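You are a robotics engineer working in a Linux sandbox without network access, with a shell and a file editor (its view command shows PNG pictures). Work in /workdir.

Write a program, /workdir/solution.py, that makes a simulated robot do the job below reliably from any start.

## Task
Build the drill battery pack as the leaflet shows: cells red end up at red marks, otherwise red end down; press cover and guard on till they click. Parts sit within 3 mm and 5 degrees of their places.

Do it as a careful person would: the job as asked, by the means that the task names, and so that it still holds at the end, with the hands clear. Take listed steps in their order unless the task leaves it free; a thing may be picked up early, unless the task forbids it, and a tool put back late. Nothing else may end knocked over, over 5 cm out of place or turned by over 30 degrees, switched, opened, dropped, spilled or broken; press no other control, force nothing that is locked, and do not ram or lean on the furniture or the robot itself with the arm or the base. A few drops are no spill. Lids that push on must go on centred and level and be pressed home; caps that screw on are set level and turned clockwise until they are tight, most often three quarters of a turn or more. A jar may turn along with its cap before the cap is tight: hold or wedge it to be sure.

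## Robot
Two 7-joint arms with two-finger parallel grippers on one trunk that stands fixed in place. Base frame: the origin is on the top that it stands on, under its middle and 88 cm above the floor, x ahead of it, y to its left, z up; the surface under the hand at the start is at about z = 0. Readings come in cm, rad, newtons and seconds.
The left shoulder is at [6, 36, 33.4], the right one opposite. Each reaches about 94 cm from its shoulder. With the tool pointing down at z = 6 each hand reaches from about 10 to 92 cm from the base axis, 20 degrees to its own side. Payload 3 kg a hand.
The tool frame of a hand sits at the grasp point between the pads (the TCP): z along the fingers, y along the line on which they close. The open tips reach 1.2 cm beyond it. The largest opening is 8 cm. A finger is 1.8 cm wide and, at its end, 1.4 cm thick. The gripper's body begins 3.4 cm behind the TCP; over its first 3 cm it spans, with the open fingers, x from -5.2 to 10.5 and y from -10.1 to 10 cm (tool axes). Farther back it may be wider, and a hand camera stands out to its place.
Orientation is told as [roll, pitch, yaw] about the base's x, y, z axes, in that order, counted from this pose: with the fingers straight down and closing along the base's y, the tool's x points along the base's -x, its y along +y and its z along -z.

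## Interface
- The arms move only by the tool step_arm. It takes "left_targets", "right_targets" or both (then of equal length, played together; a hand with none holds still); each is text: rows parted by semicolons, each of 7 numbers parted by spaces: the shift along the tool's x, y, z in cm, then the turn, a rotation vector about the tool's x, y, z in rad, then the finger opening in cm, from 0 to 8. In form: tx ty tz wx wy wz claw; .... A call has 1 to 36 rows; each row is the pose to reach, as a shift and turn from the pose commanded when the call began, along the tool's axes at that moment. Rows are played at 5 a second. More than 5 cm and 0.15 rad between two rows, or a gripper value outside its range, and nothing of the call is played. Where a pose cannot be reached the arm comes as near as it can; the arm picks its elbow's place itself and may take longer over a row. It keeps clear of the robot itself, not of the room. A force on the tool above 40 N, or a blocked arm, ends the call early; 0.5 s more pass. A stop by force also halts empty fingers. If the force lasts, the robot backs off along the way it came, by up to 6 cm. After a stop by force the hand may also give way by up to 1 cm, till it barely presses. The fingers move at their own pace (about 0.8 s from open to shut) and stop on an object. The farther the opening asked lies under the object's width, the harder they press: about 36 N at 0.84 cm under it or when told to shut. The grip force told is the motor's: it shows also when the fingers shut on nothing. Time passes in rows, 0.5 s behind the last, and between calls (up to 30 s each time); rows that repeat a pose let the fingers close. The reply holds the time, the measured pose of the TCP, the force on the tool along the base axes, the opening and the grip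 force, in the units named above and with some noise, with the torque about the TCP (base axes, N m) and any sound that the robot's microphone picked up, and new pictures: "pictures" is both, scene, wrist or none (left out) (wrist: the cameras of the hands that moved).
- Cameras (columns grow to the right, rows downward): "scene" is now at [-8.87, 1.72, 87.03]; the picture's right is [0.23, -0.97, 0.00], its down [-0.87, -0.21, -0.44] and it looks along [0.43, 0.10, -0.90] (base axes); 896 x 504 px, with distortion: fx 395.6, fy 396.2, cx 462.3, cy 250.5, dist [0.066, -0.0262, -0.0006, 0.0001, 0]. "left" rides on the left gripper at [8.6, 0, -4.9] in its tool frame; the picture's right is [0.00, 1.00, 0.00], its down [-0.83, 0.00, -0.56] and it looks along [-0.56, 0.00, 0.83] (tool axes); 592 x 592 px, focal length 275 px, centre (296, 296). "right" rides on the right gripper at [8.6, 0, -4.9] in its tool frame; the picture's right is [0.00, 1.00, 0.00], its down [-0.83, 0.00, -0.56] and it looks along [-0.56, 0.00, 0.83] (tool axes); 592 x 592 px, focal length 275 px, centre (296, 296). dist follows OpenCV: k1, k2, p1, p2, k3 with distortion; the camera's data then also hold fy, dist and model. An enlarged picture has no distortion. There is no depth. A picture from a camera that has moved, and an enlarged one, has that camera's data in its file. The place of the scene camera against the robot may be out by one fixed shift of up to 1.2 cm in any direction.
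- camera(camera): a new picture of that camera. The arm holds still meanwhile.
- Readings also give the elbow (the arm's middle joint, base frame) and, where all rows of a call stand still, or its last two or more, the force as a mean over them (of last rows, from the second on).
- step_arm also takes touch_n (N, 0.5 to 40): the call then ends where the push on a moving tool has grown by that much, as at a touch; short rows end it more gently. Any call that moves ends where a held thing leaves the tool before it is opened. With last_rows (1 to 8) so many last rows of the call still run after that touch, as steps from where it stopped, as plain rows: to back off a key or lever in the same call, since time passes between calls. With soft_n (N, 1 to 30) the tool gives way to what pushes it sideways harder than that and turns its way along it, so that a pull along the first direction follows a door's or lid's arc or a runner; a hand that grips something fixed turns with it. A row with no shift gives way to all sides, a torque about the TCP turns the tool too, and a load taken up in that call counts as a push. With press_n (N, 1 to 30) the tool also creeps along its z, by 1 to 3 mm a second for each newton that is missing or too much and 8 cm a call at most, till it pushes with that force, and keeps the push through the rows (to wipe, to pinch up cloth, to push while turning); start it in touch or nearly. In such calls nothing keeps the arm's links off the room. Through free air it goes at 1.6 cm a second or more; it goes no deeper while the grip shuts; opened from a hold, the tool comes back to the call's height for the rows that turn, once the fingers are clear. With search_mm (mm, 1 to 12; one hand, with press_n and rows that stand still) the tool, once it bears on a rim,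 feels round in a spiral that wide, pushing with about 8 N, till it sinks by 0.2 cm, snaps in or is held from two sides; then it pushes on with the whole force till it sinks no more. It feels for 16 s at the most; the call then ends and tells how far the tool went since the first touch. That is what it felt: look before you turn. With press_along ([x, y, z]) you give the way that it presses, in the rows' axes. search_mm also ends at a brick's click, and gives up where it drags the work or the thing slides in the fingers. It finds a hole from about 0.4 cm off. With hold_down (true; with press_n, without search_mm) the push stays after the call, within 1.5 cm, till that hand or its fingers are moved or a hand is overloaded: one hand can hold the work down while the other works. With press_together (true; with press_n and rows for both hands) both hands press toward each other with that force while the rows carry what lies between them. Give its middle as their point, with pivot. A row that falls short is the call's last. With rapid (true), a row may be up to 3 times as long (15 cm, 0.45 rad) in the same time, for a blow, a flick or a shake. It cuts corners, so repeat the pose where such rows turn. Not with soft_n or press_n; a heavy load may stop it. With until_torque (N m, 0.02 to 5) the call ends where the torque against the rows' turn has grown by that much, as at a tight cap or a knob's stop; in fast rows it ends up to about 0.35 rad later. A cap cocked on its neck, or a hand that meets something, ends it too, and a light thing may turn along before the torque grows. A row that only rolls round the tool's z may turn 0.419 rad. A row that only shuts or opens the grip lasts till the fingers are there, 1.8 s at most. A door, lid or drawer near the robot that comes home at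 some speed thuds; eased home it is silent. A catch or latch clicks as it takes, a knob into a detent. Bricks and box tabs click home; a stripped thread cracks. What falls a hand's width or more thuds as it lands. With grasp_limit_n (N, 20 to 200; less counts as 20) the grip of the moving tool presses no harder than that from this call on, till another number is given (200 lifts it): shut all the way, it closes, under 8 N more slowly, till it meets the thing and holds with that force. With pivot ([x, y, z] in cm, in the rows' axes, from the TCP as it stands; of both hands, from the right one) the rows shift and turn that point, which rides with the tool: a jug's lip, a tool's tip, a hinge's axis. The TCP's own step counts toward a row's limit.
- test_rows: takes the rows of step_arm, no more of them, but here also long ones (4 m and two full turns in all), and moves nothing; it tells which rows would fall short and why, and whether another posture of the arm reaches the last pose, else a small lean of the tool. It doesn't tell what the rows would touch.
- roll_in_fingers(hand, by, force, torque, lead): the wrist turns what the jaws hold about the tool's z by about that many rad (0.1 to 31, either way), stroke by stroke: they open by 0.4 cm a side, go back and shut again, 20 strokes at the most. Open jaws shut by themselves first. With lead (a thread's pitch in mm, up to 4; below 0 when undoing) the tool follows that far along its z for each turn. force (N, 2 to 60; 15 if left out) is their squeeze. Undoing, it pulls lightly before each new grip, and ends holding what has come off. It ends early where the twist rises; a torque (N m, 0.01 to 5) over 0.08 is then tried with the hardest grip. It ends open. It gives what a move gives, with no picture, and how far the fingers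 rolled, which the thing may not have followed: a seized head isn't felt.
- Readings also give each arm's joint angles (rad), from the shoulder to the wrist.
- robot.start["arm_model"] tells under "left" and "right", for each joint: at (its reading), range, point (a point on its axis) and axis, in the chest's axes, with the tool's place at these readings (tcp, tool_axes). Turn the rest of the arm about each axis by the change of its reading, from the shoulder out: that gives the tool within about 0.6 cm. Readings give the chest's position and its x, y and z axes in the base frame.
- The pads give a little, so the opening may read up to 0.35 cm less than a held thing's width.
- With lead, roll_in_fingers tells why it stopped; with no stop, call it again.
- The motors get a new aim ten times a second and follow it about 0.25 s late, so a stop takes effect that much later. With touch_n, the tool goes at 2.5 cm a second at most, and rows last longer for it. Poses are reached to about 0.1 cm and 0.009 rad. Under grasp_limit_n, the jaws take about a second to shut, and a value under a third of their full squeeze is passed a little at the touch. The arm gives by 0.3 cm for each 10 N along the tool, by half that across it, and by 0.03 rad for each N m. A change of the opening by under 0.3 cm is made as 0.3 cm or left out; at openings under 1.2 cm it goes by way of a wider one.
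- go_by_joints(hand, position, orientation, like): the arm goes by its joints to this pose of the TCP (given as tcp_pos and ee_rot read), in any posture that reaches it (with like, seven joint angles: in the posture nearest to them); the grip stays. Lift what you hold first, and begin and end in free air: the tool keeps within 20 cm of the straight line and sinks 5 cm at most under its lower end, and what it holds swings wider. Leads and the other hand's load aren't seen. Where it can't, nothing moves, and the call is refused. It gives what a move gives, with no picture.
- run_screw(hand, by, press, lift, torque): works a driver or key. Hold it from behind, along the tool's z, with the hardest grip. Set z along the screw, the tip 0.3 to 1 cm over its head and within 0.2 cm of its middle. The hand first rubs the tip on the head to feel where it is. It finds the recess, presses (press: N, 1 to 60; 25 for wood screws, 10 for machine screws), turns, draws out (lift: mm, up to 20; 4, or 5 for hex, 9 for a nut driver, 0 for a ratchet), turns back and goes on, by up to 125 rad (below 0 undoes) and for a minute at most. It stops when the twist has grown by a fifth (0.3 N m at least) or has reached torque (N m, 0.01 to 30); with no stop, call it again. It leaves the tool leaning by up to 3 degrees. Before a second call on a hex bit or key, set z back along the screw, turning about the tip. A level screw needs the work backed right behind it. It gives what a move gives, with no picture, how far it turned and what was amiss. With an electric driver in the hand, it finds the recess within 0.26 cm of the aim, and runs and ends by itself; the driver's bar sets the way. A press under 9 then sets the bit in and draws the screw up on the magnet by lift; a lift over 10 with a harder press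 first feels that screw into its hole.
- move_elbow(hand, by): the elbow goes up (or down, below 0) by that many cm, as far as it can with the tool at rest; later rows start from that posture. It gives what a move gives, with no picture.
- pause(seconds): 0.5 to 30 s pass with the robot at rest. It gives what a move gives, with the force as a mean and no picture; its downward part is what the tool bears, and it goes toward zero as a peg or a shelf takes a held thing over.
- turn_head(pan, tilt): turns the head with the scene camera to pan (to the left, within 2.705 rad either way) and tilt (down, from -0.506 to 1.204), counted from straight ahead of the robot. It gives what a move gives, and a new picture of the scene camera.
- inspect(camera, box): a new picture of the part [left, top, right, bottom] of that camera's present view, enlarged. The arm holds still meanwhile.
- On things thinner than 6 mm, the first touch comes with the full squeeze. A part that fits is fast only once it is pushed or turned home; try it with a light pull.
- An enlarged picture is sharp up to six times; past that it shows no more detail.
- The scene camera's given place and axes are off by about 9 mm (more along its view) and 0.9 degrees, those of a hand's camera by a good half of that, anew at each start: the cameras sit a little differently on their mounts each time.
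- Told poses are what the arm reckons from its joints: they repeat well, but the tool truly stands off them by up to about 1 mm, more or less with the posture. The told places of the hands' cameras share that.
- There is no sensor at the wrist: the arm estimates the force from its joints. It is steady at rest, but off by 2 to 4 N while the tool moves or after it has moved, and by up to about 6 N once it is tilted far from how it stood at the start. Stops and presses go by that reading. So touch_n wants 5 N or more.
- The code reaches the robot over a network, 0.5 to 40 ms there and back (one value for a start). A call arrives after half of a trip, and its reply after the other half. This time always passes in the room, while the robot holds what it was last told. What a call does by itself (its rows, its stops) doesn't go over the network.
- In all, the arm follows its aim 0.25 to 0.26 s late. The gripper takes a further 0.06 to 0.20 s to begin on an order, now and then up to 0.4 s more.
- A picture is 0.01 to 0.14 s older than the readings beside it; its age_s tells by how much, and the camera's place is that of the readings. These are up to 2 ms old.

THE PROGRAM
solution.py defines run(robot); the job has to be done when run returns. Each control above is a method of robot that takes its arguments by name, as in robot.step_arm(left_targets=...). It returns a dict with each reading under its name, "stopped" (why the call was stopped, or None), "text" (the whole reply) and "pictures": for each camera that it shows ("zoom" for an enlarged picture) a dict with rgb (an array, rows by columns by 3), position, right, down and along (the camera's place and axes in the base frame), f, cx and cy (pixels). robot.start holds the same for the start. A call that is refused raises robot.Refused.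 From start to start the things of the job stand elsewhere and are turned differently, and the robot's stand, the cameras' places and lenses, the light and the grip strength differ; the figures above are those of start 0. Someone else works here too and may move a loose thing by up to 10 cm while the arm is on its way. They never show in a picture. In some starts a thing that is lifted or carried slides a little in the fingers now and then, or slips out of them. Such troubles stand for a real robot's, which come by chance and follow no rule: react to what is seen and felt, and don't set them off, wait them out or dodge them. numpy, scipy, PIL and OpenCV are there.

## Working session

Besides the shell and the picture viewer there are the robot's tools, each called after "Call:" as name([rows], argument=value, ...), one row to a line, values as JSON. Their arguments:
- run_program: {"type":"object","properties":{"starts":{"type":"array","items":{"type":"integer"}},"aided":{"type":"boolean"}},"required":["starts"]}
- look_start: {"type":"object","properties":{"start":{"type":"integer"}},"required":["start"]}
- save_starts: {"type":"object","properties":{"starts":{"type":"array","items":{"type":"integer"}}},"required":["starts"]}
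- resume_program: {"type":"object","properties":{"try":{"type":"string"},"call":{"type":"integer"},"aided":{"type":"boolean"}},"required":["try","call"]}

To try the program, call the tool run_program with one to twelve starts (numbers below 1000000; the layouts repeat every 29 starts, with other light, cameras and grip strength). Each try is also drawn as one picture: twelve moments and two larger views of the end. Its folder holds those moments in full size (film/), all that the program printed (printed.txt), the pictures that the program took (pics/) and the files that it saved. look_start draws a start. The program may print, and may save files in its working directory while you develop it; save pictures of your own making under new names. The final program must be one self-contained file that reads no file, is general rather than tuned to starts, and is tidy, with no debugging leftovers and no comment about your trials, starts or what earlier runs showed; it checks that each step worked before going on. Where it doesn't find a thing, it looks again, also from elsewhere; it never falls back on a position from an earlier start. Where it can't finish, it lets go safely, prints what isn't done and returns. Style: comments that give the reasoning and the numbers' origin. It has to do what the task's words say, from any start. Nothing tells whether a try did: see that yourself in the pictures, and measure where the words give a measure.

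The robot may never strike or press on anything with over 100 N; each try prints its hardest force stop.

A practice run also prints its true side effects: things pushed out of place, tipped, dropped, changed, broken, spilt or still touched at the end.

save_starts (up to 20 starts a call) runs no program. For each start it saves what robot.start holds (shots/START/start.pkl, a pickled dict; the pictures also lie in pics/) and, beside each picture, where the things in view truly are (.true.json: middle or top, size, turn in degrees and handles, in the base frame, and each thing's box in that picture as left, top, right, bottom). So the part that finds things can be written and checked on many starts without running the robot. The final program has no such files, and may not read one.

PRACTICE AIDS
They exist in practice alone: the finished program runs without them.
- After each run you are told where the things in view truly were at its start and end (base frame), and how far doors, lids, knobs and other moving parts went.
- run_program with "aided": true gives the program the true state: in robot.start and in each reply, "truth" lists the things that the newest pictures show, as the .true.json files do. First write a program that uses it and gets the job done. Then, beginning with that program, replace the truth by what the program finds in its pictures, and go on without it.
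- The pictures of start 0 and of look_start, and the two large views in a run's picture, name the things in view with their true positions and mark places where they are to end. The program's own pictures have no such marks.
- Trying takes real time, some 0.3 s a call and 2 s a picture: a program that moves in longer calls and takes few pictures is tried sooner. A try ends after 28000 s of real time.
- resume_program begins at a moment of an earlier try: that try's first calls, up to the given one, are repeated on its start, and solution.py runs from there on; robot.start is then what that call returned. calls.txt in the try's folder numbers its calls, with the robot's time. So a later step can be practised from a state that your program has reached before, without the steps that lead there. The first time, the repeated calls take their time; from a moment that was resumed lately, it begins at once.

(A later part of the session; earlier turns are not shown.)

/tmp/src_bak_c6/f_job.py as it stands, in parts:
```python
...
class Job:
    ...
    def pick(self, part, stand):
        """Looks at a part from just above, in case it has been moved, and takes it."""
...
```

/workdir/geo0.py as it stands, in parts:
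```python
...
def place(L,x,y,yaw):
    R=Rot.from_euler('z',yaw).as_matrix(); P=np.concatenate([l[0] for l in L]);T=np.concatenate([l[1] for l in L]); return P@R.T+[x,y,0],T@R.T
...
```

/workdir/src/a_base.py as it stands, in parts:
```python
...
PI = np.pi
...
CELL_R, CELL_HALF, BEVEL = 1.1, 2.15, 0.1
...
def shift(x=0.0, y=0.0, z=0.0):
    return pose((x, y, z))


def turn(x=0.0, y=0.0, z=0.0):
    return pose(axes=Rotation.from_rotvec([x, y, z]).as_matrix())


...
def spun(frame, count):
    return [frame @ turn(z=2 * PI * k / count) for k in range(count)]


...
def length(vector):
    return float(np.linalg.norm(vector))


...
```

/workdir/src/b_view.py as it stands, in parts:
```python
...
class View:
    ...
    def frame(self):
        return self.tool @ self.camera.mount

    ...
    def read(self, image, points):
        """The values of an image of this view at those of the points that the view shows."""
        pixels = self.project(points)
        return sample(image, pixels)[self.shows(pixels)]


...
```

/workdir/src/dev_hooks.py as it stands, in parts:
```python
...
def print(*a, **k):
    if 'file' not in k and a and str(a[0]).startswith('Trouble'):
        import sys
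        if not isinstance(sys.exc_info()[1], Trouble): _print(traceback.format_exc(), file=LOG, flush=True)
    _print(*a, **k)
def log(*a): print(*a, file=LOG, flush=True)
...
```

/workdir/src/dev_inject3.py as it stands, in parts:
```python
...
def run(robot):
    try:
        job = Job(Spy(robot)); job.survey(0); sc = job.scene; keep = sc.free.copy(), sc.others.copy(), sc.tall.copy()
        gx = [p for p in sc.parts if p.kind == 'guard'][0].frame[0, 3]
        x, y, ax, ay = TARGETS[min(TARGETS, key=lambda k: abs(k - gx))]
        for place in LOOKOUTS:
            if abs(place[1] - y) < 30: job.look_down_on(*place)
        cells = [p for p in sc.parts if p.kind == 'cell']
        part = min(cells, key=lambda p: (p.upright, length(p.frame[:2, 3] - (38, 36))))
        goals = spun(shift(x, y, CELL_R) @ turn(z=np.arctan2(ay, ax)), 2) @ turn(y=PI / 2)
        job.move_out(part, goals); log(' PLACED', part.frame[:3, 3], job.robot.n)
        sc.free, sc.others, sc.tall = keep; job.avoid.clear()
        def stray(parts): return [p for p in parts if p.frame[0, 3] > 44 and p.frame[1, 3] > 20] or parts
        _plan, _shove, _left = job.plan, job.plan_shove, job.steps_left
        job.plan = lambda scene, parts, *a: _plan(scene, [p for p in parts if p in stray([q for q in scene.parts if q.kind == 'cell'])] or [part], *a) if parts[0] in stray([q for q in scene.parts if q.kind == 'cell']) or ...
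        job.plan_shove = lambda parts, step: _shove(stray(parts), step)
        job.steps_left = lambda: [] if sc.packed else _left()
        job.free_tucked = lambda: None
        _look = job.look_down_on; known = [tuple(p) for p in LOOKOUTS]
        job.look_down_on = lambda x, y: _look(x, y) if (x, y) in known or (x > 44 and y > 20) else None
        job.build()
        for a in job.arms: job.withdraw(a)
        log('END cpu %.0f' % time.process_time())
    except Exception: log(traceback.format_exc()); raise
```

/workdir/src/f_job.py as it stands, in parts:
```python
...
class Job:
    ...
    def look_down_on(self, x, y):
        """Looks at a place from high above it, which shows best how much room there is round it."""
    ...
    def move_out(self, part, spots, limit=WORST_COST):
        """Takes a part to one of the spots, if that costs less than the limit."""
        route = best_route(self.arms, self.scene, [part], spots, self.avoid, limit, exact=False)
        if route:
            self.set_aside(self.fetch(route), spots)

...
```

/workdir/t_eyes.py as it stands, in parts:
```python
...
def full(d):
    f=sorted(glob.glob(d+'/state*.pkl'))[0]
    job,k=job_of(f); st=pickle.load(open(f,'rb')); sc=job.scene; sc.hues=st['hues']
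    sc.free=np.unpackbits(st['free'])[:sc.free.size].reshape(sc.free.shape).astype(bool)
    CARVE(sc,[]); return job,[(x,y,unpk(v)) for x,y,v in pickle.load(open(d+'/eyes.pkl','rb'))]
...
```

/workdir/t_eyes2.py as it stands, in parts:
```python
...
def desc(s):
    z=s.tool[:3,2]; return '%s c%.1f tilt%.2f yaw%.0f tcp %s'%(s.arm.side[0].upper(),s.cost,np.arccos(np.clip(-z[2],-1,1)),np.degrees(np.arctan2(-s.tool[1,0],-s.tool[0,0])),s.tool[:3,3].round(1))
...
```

Call:
run_program(starts=[12,14,15], aided=true)

```text
start 12: the program ran to its end; ended at 199 s after 102 calls; force stops 0; side effects: none; picture: runs/050_start12/film.png
truly, at the start (base frame, cm): pack cell middle [32.3, 44.8, 3.1], turned -90.0 degrees; pack cell middle [32.3, 39.6, 3.1], turned 90.0 degrees; pack cell middle [28.7, 34.5, 3.1], turned -150.0 degrees; pack cell middle [32.3, 29.2, 3.1], turned -90.0 degrees; pack cell middle [32.3, 24.0, 3.1], turned 90.0 degrees; pack cell middle [46.3, 41.4, 1.1], turned -90.0 degrees; pack cell middle [38.5, 39.6, 3.1], turned -90.0 degrees; pack cell middle [38.5, 34.4, 3.1], turned 90.0 degrees; pack cell middle [38.5, 29.2, 3.1], turned 90.0 degrees; pack cell middle [41.9, 16.5, 3.1], turned -66.0 degrees; link plate middle [19.6, -7.4, 3.2], turned -25.0 degrees; pack cover middle [37.4, -9.2, 4.5], turned -90.0 degrees; contact guard middle [36.3, 18.7, 1.7], turned -110.0 degrees; tire inflator air chuck middle [54.0, 2.0, 14.3], turned -90.0 degrees; tire inflator plug middle [69.7, 15.0, 20.0], turned -90.0 degrees; tire inflator middle [53.8, 10.0, 8.2], turned -90.0 degrees
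truly, at the end (base frame, cm): pack cell middle [32.3, 44.8, 3.1], turned -90.0 degrees; pack cell middle [32.3, 39.6, 3.1], turned 90.0 degrees; pack cell middle [28.7, 34.5, 3.1], turned -150.0 degrees; pack cell middle [32.3, 29.2, 3.1], turned -90.0 degrees; pack cell middle [32.3, 24.0, 3.1], turned 90.0 degrees; pack cell middle [29.8, 18.2, 3.5], turned 60.0 degrees; pack cell middle [38.5, 39.6, 3.1], turned -90.0 degrees; pack cell middle [38.5, 34.4, 3.1], turned 90.0 degrees; pack cell middle [38.5, 29.2, 3.1], turned 90.0 degrees; pack cell middle [41.9, 16.5, 3.1], turned -66.0 degrees; link plate middle [19.6, -7.4, 3.2], turned -25.0 degrees; pack cover middle [37.4, -9.2, 4.5], turned -90.0 degrees; contact guard middle [36.3, 18.7, 1.7], turned -110.0 degrees; arbor press lever middle [59.9, -37.3, 35.0], turned to -0.0 degrees (shut 0.0, open 110.0); hydraulic press ram middle [57.0, 72.0, 26.8], slid to 0.0 (shut 0.0, open 7.0); bench vise moving jaw middle [34.0, -73.4, 8.7], slid to 0.0 (shut -4.0, open 5.9)
truly, parts that move: tire inflator start button slides from 0 (shut) to 4 (open) mm: -0 at the start, -0 to -0 on the way, -0 at the end; tire inflator pressure dial turns from 0 (shut) to 120 (open) degrees: 0 at the start, 0 to 0 on the way, 0 at the end; arbor press lever turns from 0 (shut) to 110 (open) degrees: -0 at the start, -0 to -0 on the way, -0 at the end; hydraulic press ram slides from 0 (shut) to 70 (open) mm: 0 at the start, 0 to 0 on the way, 0 at the end; bench vise moving jaw slides from -40 (shut) to 59 (open) mm: 0 at the start, 0 to 0 on the way, 0 at the end

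start 14: the program ran to its end; ended at 252 s after 122 calls; force stops 0; side effects: none; picture: runs/050_start14/film.png
truly, at the start (base frame, cm): pack cell middle [28.7, 49.4, 2.2], turned 60.0 degrees; pack cell middle [32.3, 39.6, 3.1], turned 90.0 degrees; pack cell middle [28.6, 33.6, 3.1], turned 131.0 degrees; pack cell middle [32.3, 29.2, 3.1], turned -90.0 degrees; pack cell middle [32.3, 24.0, 3.1], turned 90.0 degrees; pack cell middle [35.5, 48.9, 2.2], turned -100.0 degrees; pack cell middle [46.2, 42.5, 1.1], turned 88.0 degrees; pack cell middle [38.5, 34.4, 3.1], turned 90.0 degrees; pack cell middle [38.5, 29.2, 3.1], turned 90.0 degrees; pack cell middle [40.4, 18.5, 3.1], turned -55.0 degrees; link plate middle [19.4, -11.0, 3.0], turned -26.0 degrees; pack cover middle [37.4, -9.2, 4.5], turned -90.0 degrees; contact guard middle [20.3, 29.8, 1.6], turned 32.0 degrees; tire inflator air chuck middle [54.0, 2.0, 14.3], turned -90.0 degrees; tire inflator plug middle [69.7, 15.0, 20.0], turned -90.0 degrees; tire inflator middle [53.8, 10.0, 8.2], turned -90.0 degrees
truly, at the end (base frame, cm): pack cell middle [28.7, 49.4, 2.2], turned 60.0 degrees; pack cell middle [32.3, 39.6, 3.1], turned 90.0 degrees; pack cell middle [28.6, 33.6, 3.1], turned 131.0 degrees; pack cell middle [32.3, 29.2, 3.1], turned -90.0 degrees; pack cell middle [32.3, 24.0, 3.1], turned 90.0 degrees; pack cell middle [35.5, 48.9, 2.2], turned -100.0 degrees; pack cell middle [29.9, 18.3, 3.5], turned -20.0 degrees; pack cell middle [38.5, 34.4, 3.1], turned 90.0 degrees; pack cell middle [38.5, 29.2, 3.1], turned 90.0 degrees; pack cell middle [40.4, 18.5, 3.1], turned -55.0 degrees; link plate middle [19.4, -11.0, 3.0], turned -26.0 degrees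; pack cover middle [37.4, -9.2, 4.5], turned -90.0 degrees; contact guard middle [20.3, 29.8, 1.6], turned 32.0 degrees; arbor press lever middle [59.9, -37.3, 35.0], turned to -0.0 degrees (shut 0.0, open 110.0); hydraulic press ram middle [57.0, 72.0, 26.8], slid to 0.0 (shut 0.0, open 7.0); bench vise moving jaw middle [34.0, -73.4, 8.7], slid to 0.0 (shut -4.0, open 5.9)
truly, parts that move: tire inflator start button slides from 0 (shut) to 4 (open) mm: -0 at the start, -0 to -0 on the way, -0 at the end; hydraulic press ram slides from 0 (shut) to 70 (open) mm: 0 at the start, 0 to 0 on the way, 0 at the end; tire inflator pressure dial turns from 0 (shut) to 120 (open) degrees: 0 at the start, 0 to 0 on the way, 0 at the end; hydraulic press pump lever turns from 0 (shut) to 40 (open) degrees: -0 at the start, -0 to -0 on the way, -0 at the end; arbor press lever turns from 0 (shut) to 110 (open) degrees: -0 at the start, -0 to -0 on the way, -0 at the end; bench vise moving jaw slides from -40 (shut) to 59 (open) mm: 0 at the start, 0 to 0 on the way, 0 at the end

start 15: the program ran to its end; ended at 203 s after 98 calls; force stops 0; side effects: none; picture: runs/050_start15/film.png
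truly, at the start (base frame, cm): pack cell middle [29.2, 43.8, 3.1], turned 1.0 degrees; pack cell middle [32.3, 39.6, 3.1], turned 90.0 degrees; pack cell middle [32.3, 34.4, 3.1], turned -90.0 degrees; pack cell middle [32.3, 29.2, 3.1], turned -90.0 degrees; pack cell middle [32.3, 24.0, 3.1], turned 90.0 degrees; pack cell middle [46.3, 41.7, 1.1], turned -91.0 degrees; pack cell middle [38.5, 39.6, 3.1], turned -90.0 degrees; pack cell middle [38.5, 34.4, 3.1], turned 90.0 degrees; pack cell middle [38.5, 29.2, 3.1], turned 90.0 degrees; pack cell middle [35.5, 13.6, 3.1], turned 178.0 degrees; link plate middle [21.9, -7.9, 3.2], turned 114.0 degrees; pack cover middle [36.1, -11.3, 4.5], turned -87.0 degrees; contact guard middle [22.8, 27.6, 1.7], turned -75.0 degrees; tire inflator air chuck middle [54.0, 2.0, 14.3], turned -90.0 degrees; tire inflator plug middle [69.7, 15.0, 20.0], turned -90.0 degrees; hydraulic press ram middle [57.0, 72.0, 26.8], slid to 0.0 (shut 0.0, open 7.0)
truly, at the end (base frame, cm): pack cell middle [29.2, 43.8, 3.1], turned 1.0 degrees; pack cell middle [32.3, 39.6, 3.1], turned 90.0 degrees; pack cell middle [32.3, 34.4, 3.1], turned -90.0 degrees; pack cell middle [32.3, 29.2, 3.1], turned -90.0 degrees; pack cell middle [32.3, 24.0, 3.1], turned 90.0 degrees; pack cell middle [30.0, 18.3, 3.5], turned -100.0 degrees; pack cell middle [38.5, 39.6, 3.1], turned -90.0 degrees; pack cell middle [38.5, 34.4, 3.1], turned 90.0 degrees; pack cell middle [38.5, 29.2, 3.1], turned 90.0 degrees; pack cell middle [35.5, 13.6, 3.1], turned 178.0 degrees; link plate middle [21.9, -7.9, 3.2], turned 114.0 degrees; pack cover middle [36.1, -11.3, 4.5], turned -87.0 degrees; contact guard middle [22.8, 27.6, 1.7], turned -75.0 degrees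; arbor press lever middle [59.9, -37.3, 35.0], turned to -0.0 degrees (shut 0.0, open 110.0); hydraulic press ram middle [57.0, 72.0, 26.8], slid to 0.0 (shut 0.0, open 7.0); bench vise moving jaw middle [34.0, -73.4, 8.7], slid to 0.0 (shut -4.0, open 5.9)
truly, parts that move: hydraulic press ram slides from 0 (shut) to 70 (open) mm: 0 at the start, 0 to 0 on the way, 0 at the end; arbor press lever turns from 0 (shut) to 110 (open) degrees: -0 at the start, -0 to -0 on the way, -0 at the end; tire inflator pressure dial turns from 0 (shut) to 120 (open) degrees: 0 at the start, 0 to 0 on the way, 0 at the end; tire inflator start button slides from 0 (shut) to 4 (open) mm: -0 at the start, -0 to -0 on the way, -0 at the end; bench vise moving jaw slides from -40 (shut) to 59 (open) mm: 0 at the start, 0 to 0 on the way, 0 at the end
```

```bash
cd /workdir; for k in 12 14 15; do echo == $k; grep -v '^  #' runs/050_start$k/log.txt | cut -c1-200 | tail -n +4; done
```

```text
== 12
 PLACED [46.293 41.37   1.116] 71
STEP (-2, 1) after call 71 cpu 43
 route 13.4 cell [46.3 41.4  1.1] [ 1. -0. -0.] l c6.3 tilt0.08 yaw157 gap 2.6 -> r c0.4 tilt0.00 yaw0
  refit 0.98 [-0.006  0.002  0.027] [-0.001  0.002  0.   ]
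  held 0.95 (2) [-0.188 -0.019  0.123] [-0.    -0.013  0.01 ]
  held 0.93 (2) [-0.029 -0.    -0.039] [-0.001 -0.001 -0.   ]
  lowered -0.04 [-0.035 -0.029  0.043  0.001 -0.001  0.003]
END cpu 48
== 14
 PLACED [46.123 42.433  1.143] 71
STEP (-2, 1) after call 71 cpu 57
 route 8.5 cell [46.1 42.4  1.1] [ 1.   -0.03 -0.  ] l c1.1 tilt0.00 yaw-2 gap 8 -> l c0.4 tilt0.00 yaw-120
  refit 0.69 [ 0.015 -0.041 -0.01 ] [0.001 0.004 0.   ]
 ASIDE
  lowered -0.01 [-0.062  0.005  0.01   0.003 -0.002 -0.002]
 route 4.7 cell [46.8 33.5  1.1] [1. 0. 0.] l c1.8 tilt0.00 yaw-180 gap 1.4 -> r c0.4 tilt0.00 yaw0
  refit 0.92 [ 0.272 -0.315  0.032] [ 0.  0. -0.]
  held 0.94 (2) [ 0.005 -0.016  0.006] [0.001 0.011 0.002]
  go_by_joints REFUSED it found no way there; nothing moved right [29.8 18.3 16. ] [0. 0. 0.] [ 1.2  0.4 -0.   2.1  0.   0.7  1.2]
  go_by_joints REFUSED it found no way there; nothing moved right [29.8 18.3 22. ] [0. 0. 0.] [ 1.2  0.3 -0.   2.   0.   0.9  1.2]
  go_by_joints REFUSED it found no way there; nothing moved right [29.8 18.3 30. ] [0. 0. 0.] [ 1.2  0.2 -0.   1.9  0.   1.   1.2]
  held 0.93 (2) [-0.001  0.006 -0.001] [ 0.003  0.004 -0.   ]
  lowered 0.04 [ 0.003  0.051 -0.038 -0.002 -0.001 -0.   ]
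END cpu 83
== 15
 PLACED [46.298 41.686  1.129] 68
STEP (-2, 1) after call 68 cpu 48
 route 15.3 cell [46.3 41.7  1.1] [ 1.   -0.02 -0.  ] l c8.2 tilt0.08 yaw156 gap 2.6 -> r c0.4 tilt0.00 yaw0
  refit 0.85 [ 0.066 -0.066  0.018] [-0.001  0.009  0.   ]
  held 0.98 (2) [-0.451  0.     0.084] [-0.    -0.006  0.017]
  held 0.81 (2) [-0.013  0.    -0.017] [-0.003 -0.     0.   ]
  lowered -0.05 [ 0.019 -0.013  0.054  0.004 -0.     0.001]
END cpu 53
```

```bash
cd /workdir && python - <<'E'
s=open('src/dev_inject3.py').read()
s=s.replace("""        goals = spun(""","""        job.move_out(part, spun(shift(51, 33, CELL_R), 12) @ turn(y=PI / 2))
        goals = spun(""")
s=s.replace("job.move_out(part, goals); log(' PLACED', part.frame[:3, 3], job.robot.n)","job.move_out(part, goals, 60); log(' PLACED', part.frame[:3, 3], job.robot.n)\n        if length(part.frame[:2, 3] - (x, y)) > 1: return")
s=s.replace("            if abs(place[1] - y) < 30: job.look_down_on(*place)","            if abs(place[1] - y) < 38: job.look_down_on(*place)")
open('src/dev_inject3.py','w').write(s)
E
cat > t_mc5.py <<'E'
from t_mc import *
T={36.3: (58.7, 38.7, .37, .93), 20.3: (51.1, 51.1, 1, 0), 22.8: (51.9, 23.0, 1, 0), 43.8: (59.2, 39.3, .3, 1)}
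for k in map(float,sys.argv[1:]):
    x,y,ax,ay=T[k]; job,E=full('runs/048_start351'); sc=job.scene; keep=sc.parts; sc.parts=[]; CARVE(sc,[v for _,yy,v in E if abs(yy-y)<38]); sc.parts=keep
    part=min([p for p in sc.parts if p.kind=='cell'],key=lambda p:length(p.frame[:2,3]-(38.5,44.8))); part.frame=shift(46.3,41.4,1.1)@turn(y=PI/2)
    fe0=Job.fetch; job.fetch=lambda r:(print('%.1f%s %s -> %s'%(r.cost,'E'*(r.pick.hold.width>4),desc(r.pick),desc(r.place))),fe0(job,r))[1]
    try:
        job.move_out(part, spun(shift(51, 33, CELL_R), 12) @ turn(y=PI / 2))
        job.move_out(part, spun(shift(x, y, CELL_R) @ turn(z=np.arctan2(ay, ax)), 2) @ turn(y=PI / 2), 60)
    except Trouble as e: print('T',e)
    print(k,part.frame[:3,3].round(1),flush=True)
E
(timeout 400 python t_mc5.py 36.3 20.3 > tmp/e1.txt 2>&1 & timeout 400 python t_mc5.py 22.8 43.8 > tmp/e2.txt 2>&1; wait); cat tmp/e1.txt tmp/e2.txt
```

```text
1.3 L c0.9 tilt0.00 yaw-0 tcp [45.2 41.4  1.4] -> L c0.4 tilt0.00 yaw-0 tcp [49.9 33.   1.4]
36.3 [51.  33.   1.1]
1.3 L c0.9 tilt0.00 yaw-0 tcp [45.2 41.4  1.4] -> L c0.4 tilt0.00 yaw-0 tcp [49.9 33.   1.4]
20.3 [51.  33.   1.1]
1.3 L c0.9 tilt0.00 yaw-0 tcp [45.2 41.4  1.4] -> L c0.4 tilt0.00 yaw-0 tcp [49.9 33.   1.4]
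22.8 [51.  33.   1.1]
1.3 L c0.9 tilt0.00 yaw-0 tcp [45.2 41.4  1.4] -> L c0.4 tilt0.00 yaw-0 tcp [49.9 33.   1.4]
43.8 [51.  33.   1.1]
```

```bash
cd /workdir && sed -i 's/spun(shift(51, 33, CELL_R), 12) @ turn(y=PI \/ 2)/spun(shift(55, 33, CELL_R) @ turn(z=PI \/ 2), 2) @ turn(y=PI \/ 2)/' t_mc5.py src/dev_inject3.py && (timeout 400 python t_mc5.py 36.3 20.3 > tmp/e1.txt 2>&1 & timeout 400 python t_mc5.py 22.8 43.8 > tmp/e2.txt 2>&1; wait); cat tmp/e1.txt tmp/e2.txt; sed -i 's/shift(55, 33, CELL_R)/shift(49, 35, CELL_R)/' t_mc5.py;  (timeout 400 python t_mc5.py 36.3 20.3 > tmp/e1.txt 2>&1 & timeout 400 python t_mc5.py 22.8 43.8 > tmp/e2.txt 2>&1; wait); cat tmp/e1.txt tmp/e2.txt
```

```text
36.3 [46.3 41.4  1.1]
20.3 [46.3 41.4  1.1]
22.8 [46.3 41.4  1.1]
43.8 [46.3 41.4  1.1]
12.4 L c1.3 tilt0.17 yaw1 tcp [45.4 41.5  2.1] -> L c8.3 tilt0.15 yaw-90 tcp [49.  35.9  2.1]
36.3 [49.  35.   1.1]
12.4 L c1.3 tilt0.17 yaw1 tcp [45.4 41.5  2.1] -> L c8.3 tilt0.15 yaw-90 tcp [49.  35.9  2.1]
20.3 [49.  35.   1.1]
12.5 L c1.4 tilt0.15 yaw-0 tcp [45.4 41.4  2.1] -> L c8.3 tilt0.15 yaw-90 tcp [49.  35.9  2.1]
22.8 [49.  35.   1.1]
12.4 L c1.3 tilt0.17 yaw1 tcp [45.4 41.5  2.1] -> L c8.3 tilt0.15 yaw-90 tcp [49.  35.9  2.1]
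43.8 [49.  35.   1.1]
```

```bash
cd /workdir && ls && ls bak && cat build.sh && cat tmp/p18a.py && cat src/dev_inject3.py
```

```text
ba0.py
bak
build.sh
geo0.py
geo1.py
geo2.py
ik0.py
lib0.py
mont.py
pic.py
pics
runs
shots
solution.py
src
start0
sv.py
t_blk.py
t_cal.py
t_cal2.py
t_carve.py
t_dial.py
t_dial2.py
t_dial3.py
t_dry.py
t_eyes.py
t_eyes2.py
t_eyes3.py
t_find.py
t_find2.py
t_hard.py
t_held.py
t_ik.py
t_mask.py
t_mask2.py
t_mc.py
t_mc2.py
t_mc3.py
t_mc4.py
t_mc5.py
t_meet.py
t_mem.py
t_mid.py
t_plan.py
t_prof.py
t_rake.py
t_rake2.py
t_reach.py
t_roll.py
t_scene.py
t_self.py
t_self2.py
t_spots.py
t_stage.py
t_sv.py
t_var.py
t_way.py
t_why.py
t_why2.py
tmp
tr.sh
truth.py
final_A.py
src_ctx15
src_rake
src_run033
src_run038
src_run039
src_run041
src_run042
src_run043
src_run045
#!/bin/bash
# build.sh [dev files...] ; no argument = final
cd /workdir; cat src/[a-f]_*.py "$@" > solution.py; python -c "import ast;ast.parse(open('solution.py').read())"; wc -l solution.py
exec(open('tmp/patch1.py').read().split("sub('a_base.py'")[0])
sub('e_plan.py',
"""    sweepable = part.kind == 'guard' or part.kind == 'cell' and not part.upright
    extra = {NARROW: 3, LOOSE: 3, FULL: 4} if sweepable else {NARROW: 3}
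    return ways + [way._replace(gap=gap, cost=way.cost + cost) for gap, cost in extra.items() for way in ways]
""",
"""    rolls = part.kind == 'cell' and not part.upright
    extra = {NARROW: 3, LOOSE: 3, FULL: 4} if rolls or part.kind == 'guard' else {NARROW: 3}
    ways += [way._replace(gap=gap, cost=way.cost + cost) for gap, cost in extra.items() for way in ways]
    if rolls:
        # Of a cell that has rolled up to something only the ends are free. Set back by 1, the pads of
        # a hand that leans well over still reach past their middles.
        by_ends = [box_hold(turn(y=-PI / 2), (CELL_HALF, CELL_R, CELL_R), quarter, pitch, back=back)
                   for pitch, back, quarter in product(PITCHES, (0, 0.5, 1), (1, 3)) if back < 2.5 * abs(pitch) + 0.1]
        ways += [way._replace(cost=way.cost + 4) for way in by_ends]
    return ways
""",
"""    def changes_hands(part):
        return (False, True) if part.kind == 'cell' else (part.kind == 'guard' and part.frame[2, 2] < -0.7,)
""",
"""    def changes_hands(part, hold):
        if part.kind == 'cell' and hold.width == 2 * CELL_R:        # held across, it has a free end
            return False, True
        return [part.kind == 'guard' and part.frame[2, 2] < -0.7]
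""",
"in changes_hands(part)]", "in changes_hands(part, hold)]")
sub('f_job.py',
"""        Only the guard is easier to take for such a detour, as any grip will do for it then.
""",
"""        Any grip will do for such a detour. For the guard it often pays, for the others only where nothing else does.
""",
"spots = free_spots(self.arms, scene, parts[0])", "spots = free_spots(self.arms, scene, parts[0], anyhow=parts[0].kind == 'cell')",
"""TOP_VIEW = (6, 0, 20, 0, 0.6)       # at this pitch the camera looks straight down
""",
"""TOP_VIEW = (6, 0, 20, 0, 0.6)       # at this pitch the camera looks straight down
# Two rows of places along the bench. Seen from so many sides, the things on it show their true outlines.
LOOKOUTS = [(x, y) for y in range(-12, 73, 12) for x in (FAR_SIDE - 20, FAR_SIDE - 8)]
""",
"""            if self.find_parts(views, wrong) and failures < 2:
                break

    def look_down_on(self, part):
        \"\"\"Looks at a part from high above it, which shows best how much room there is round it.\"\"\"
        x, y = part.frame[:2, 3]
""",
"""            if self.find_parts(views, wrong) and failures < 2:
                break
        if failures == 3:                               # a part may lie close up to something
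            for place in LOOKOUTS:
                self.look_down_on(*place)

    def look_down_on(self, x, y):
        \"\"\"Looks at a place from high above it, which shows best how much room there is round it.\"\"\"
""",
"self.look_down_on(part)", "self.look_down_on(*part.frame[:2, 3])")


# ======== dev: lay a cell against something, forget the sharp map, and let the job get it back
TARGETS = {36.3: (58.7, 38.7, .37, .93), 20.3: (51.1, 51.1, 1, 0), 22.8: (51.9, 23.0, 1, 0), 43.8: (59.2, 39.3, .3, 1)}
def run(robot):
    try:
        job = Job(Spy(robot)); job.survey(0); sc = job.scene; keep = sc.free.copy(), sc.others.copy(), sc.tall.copy()
        gx = [p for p in sc.parts if p.kind == 'guard'][0].frame[0, 3]
        x, y, ax, ay = TARGETS[min(TARGETS, key=lambda k: abs(k - gx))]
        for place in LOOKOUTS:
            if abs(place[1] - y) < 38: job.look_down_on(*place)
        cells = [p for p in sc.parts if p.kind == 'cell']
        part = min(cells, key=lambda p: (p.upright, length(p.frame[:2, 3] - (38, 36))))
        job.move_out(part, spun(shift(55, 33, CELL_R) @ turn(z=PI / 2), 2) @ turn(y=PI / 2))
        goals = spun(shift(x, y, CELL_R) @ turn(z=np.arctan2(ay, ax)), 2) @ turn(y=PI / 2)
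        job.move_out(part, goals, 60); log(' PLACED', part.frame[:3, 3], job.robot.n)
        if length(part.frame[:2, 3] - (x, y)) > 1: return
        sc.free, sc.others, sc.tall = keep; job.avoid.clear()
        def stray(parts): return [p for p in parts if p.frame[0, 3] > 44 and p.frame[1, 3] > 20] or parts
        _plan, _shove, _left = job.plan, job.plan_shove, job.steps_left
        job.plan = lambda scene, parts, *a: _plan(scene, [p for p in parts if p in stray([q for q in scene.parts if q.kind == 'cell'])] or [part], *a) if parts[0] in stray([q for q in scene.parts if q.kind == 'cell']) or len(parts) > 1 else (None, None)
        job.plan_shove = lambda parts, step: _shove(stray(parts), step)
        job.steps_left = lambda: [] if sc.packed else _left()
        job.free_tucked = lambda: None
        _look = job.look_down_on; known = [tuple(p) for p in LOOKOUTS]
        job.look_down_on = lambda x, y: _look(x, y) if (x, y) in known or (x > 44 and y > 20) else None
        job.build()
        for a in job.arms: job.withdraw(a)
        log('END cpu %.0f' % time.process_time())
    except Exception: log(traceback.format_exc()); raise
```

```bash
cd /workdir; wc -l src/*.py; cat t_mc5.py
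```

```text
   132 src/a_base.py
   348 src/b_view.py
   328 src/c_scene.py
   279 src/d_arm.py
    21 src/dev_common.py
    48 src/dev_drop.py
    95 src/dev_hooks.py
    22 src/dev_inject.py
    43 src/dev_inject2.py
    30 src/dev_inject3.py
    33 src/dev_survey.py
     5 src/dev_sv2.py
    19 src/dev_sv3.py
    44 src/dev_x1.py
    24 src/dev_x10.py
    25 src/dev_x11.py
    11 src/dev_x12.py
    28 src/dev_x13.py
    68 src/dev_x2.py
    31 src/dev_x3.py
    26 src/dev_x4.py
    19 src/dev_x5.py
    24 src/dev_x6.py
    23 src/dev_x7.py
    30 src/dev_x8.py
    39 src/dev_x9.py
   320 src/e_plan.py
   695 src/f_job.py
  2810 total
from t_mc import *
T={36.3: (58.7, 38.7, .37, .93), 20.3: (51.1, 51.1, 1, 0), 22.8: (51.9, 23.0, 1, 0), 43.8: (59.2, 39.3, .3, 1)}
for k in map(float,sys.argv[1:]):
    x,y,ax,ay=T[k]; job,E=full('runs/048_start351'); sc=job.scene; keep=sc.parts; sc.parts=[]; CARVE(sc,[v for _,yy,v in E if abs(yy-y)<38]); sc.parts=keep
    part=min([p for p in sc.parts if p.kind=='cell'],key=lambda p:length(p.frame[:2,3]-(38.5,44.8))); part.frame=shift(46.3,41.4,1.1)@turn(y=PI/2)
    fe0=Job.fetch; job.fetch=lambda r:(print('%.1f%s %s -> %s'%(r.cost,'E'*(r.pick.hold.width>4),desc(r.pick),desc(r.place))),fe0(job,r))[1]
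    try:
        job.move_out(part, spun(shift(49, 35, CELL_R) @ turn(z=PI / 2), 2) @ turn(y=PI / 2))
        job.move_out(part, spun(shift(x, y, CELL_R) @ turn(z=np.arctan2(ay, ax)), 2) @ turn(y=PI / 2), 60)
    except Trouble as e: print('T',e)
    print(k,part.frame[:3,3].round(1),flush=True)
```

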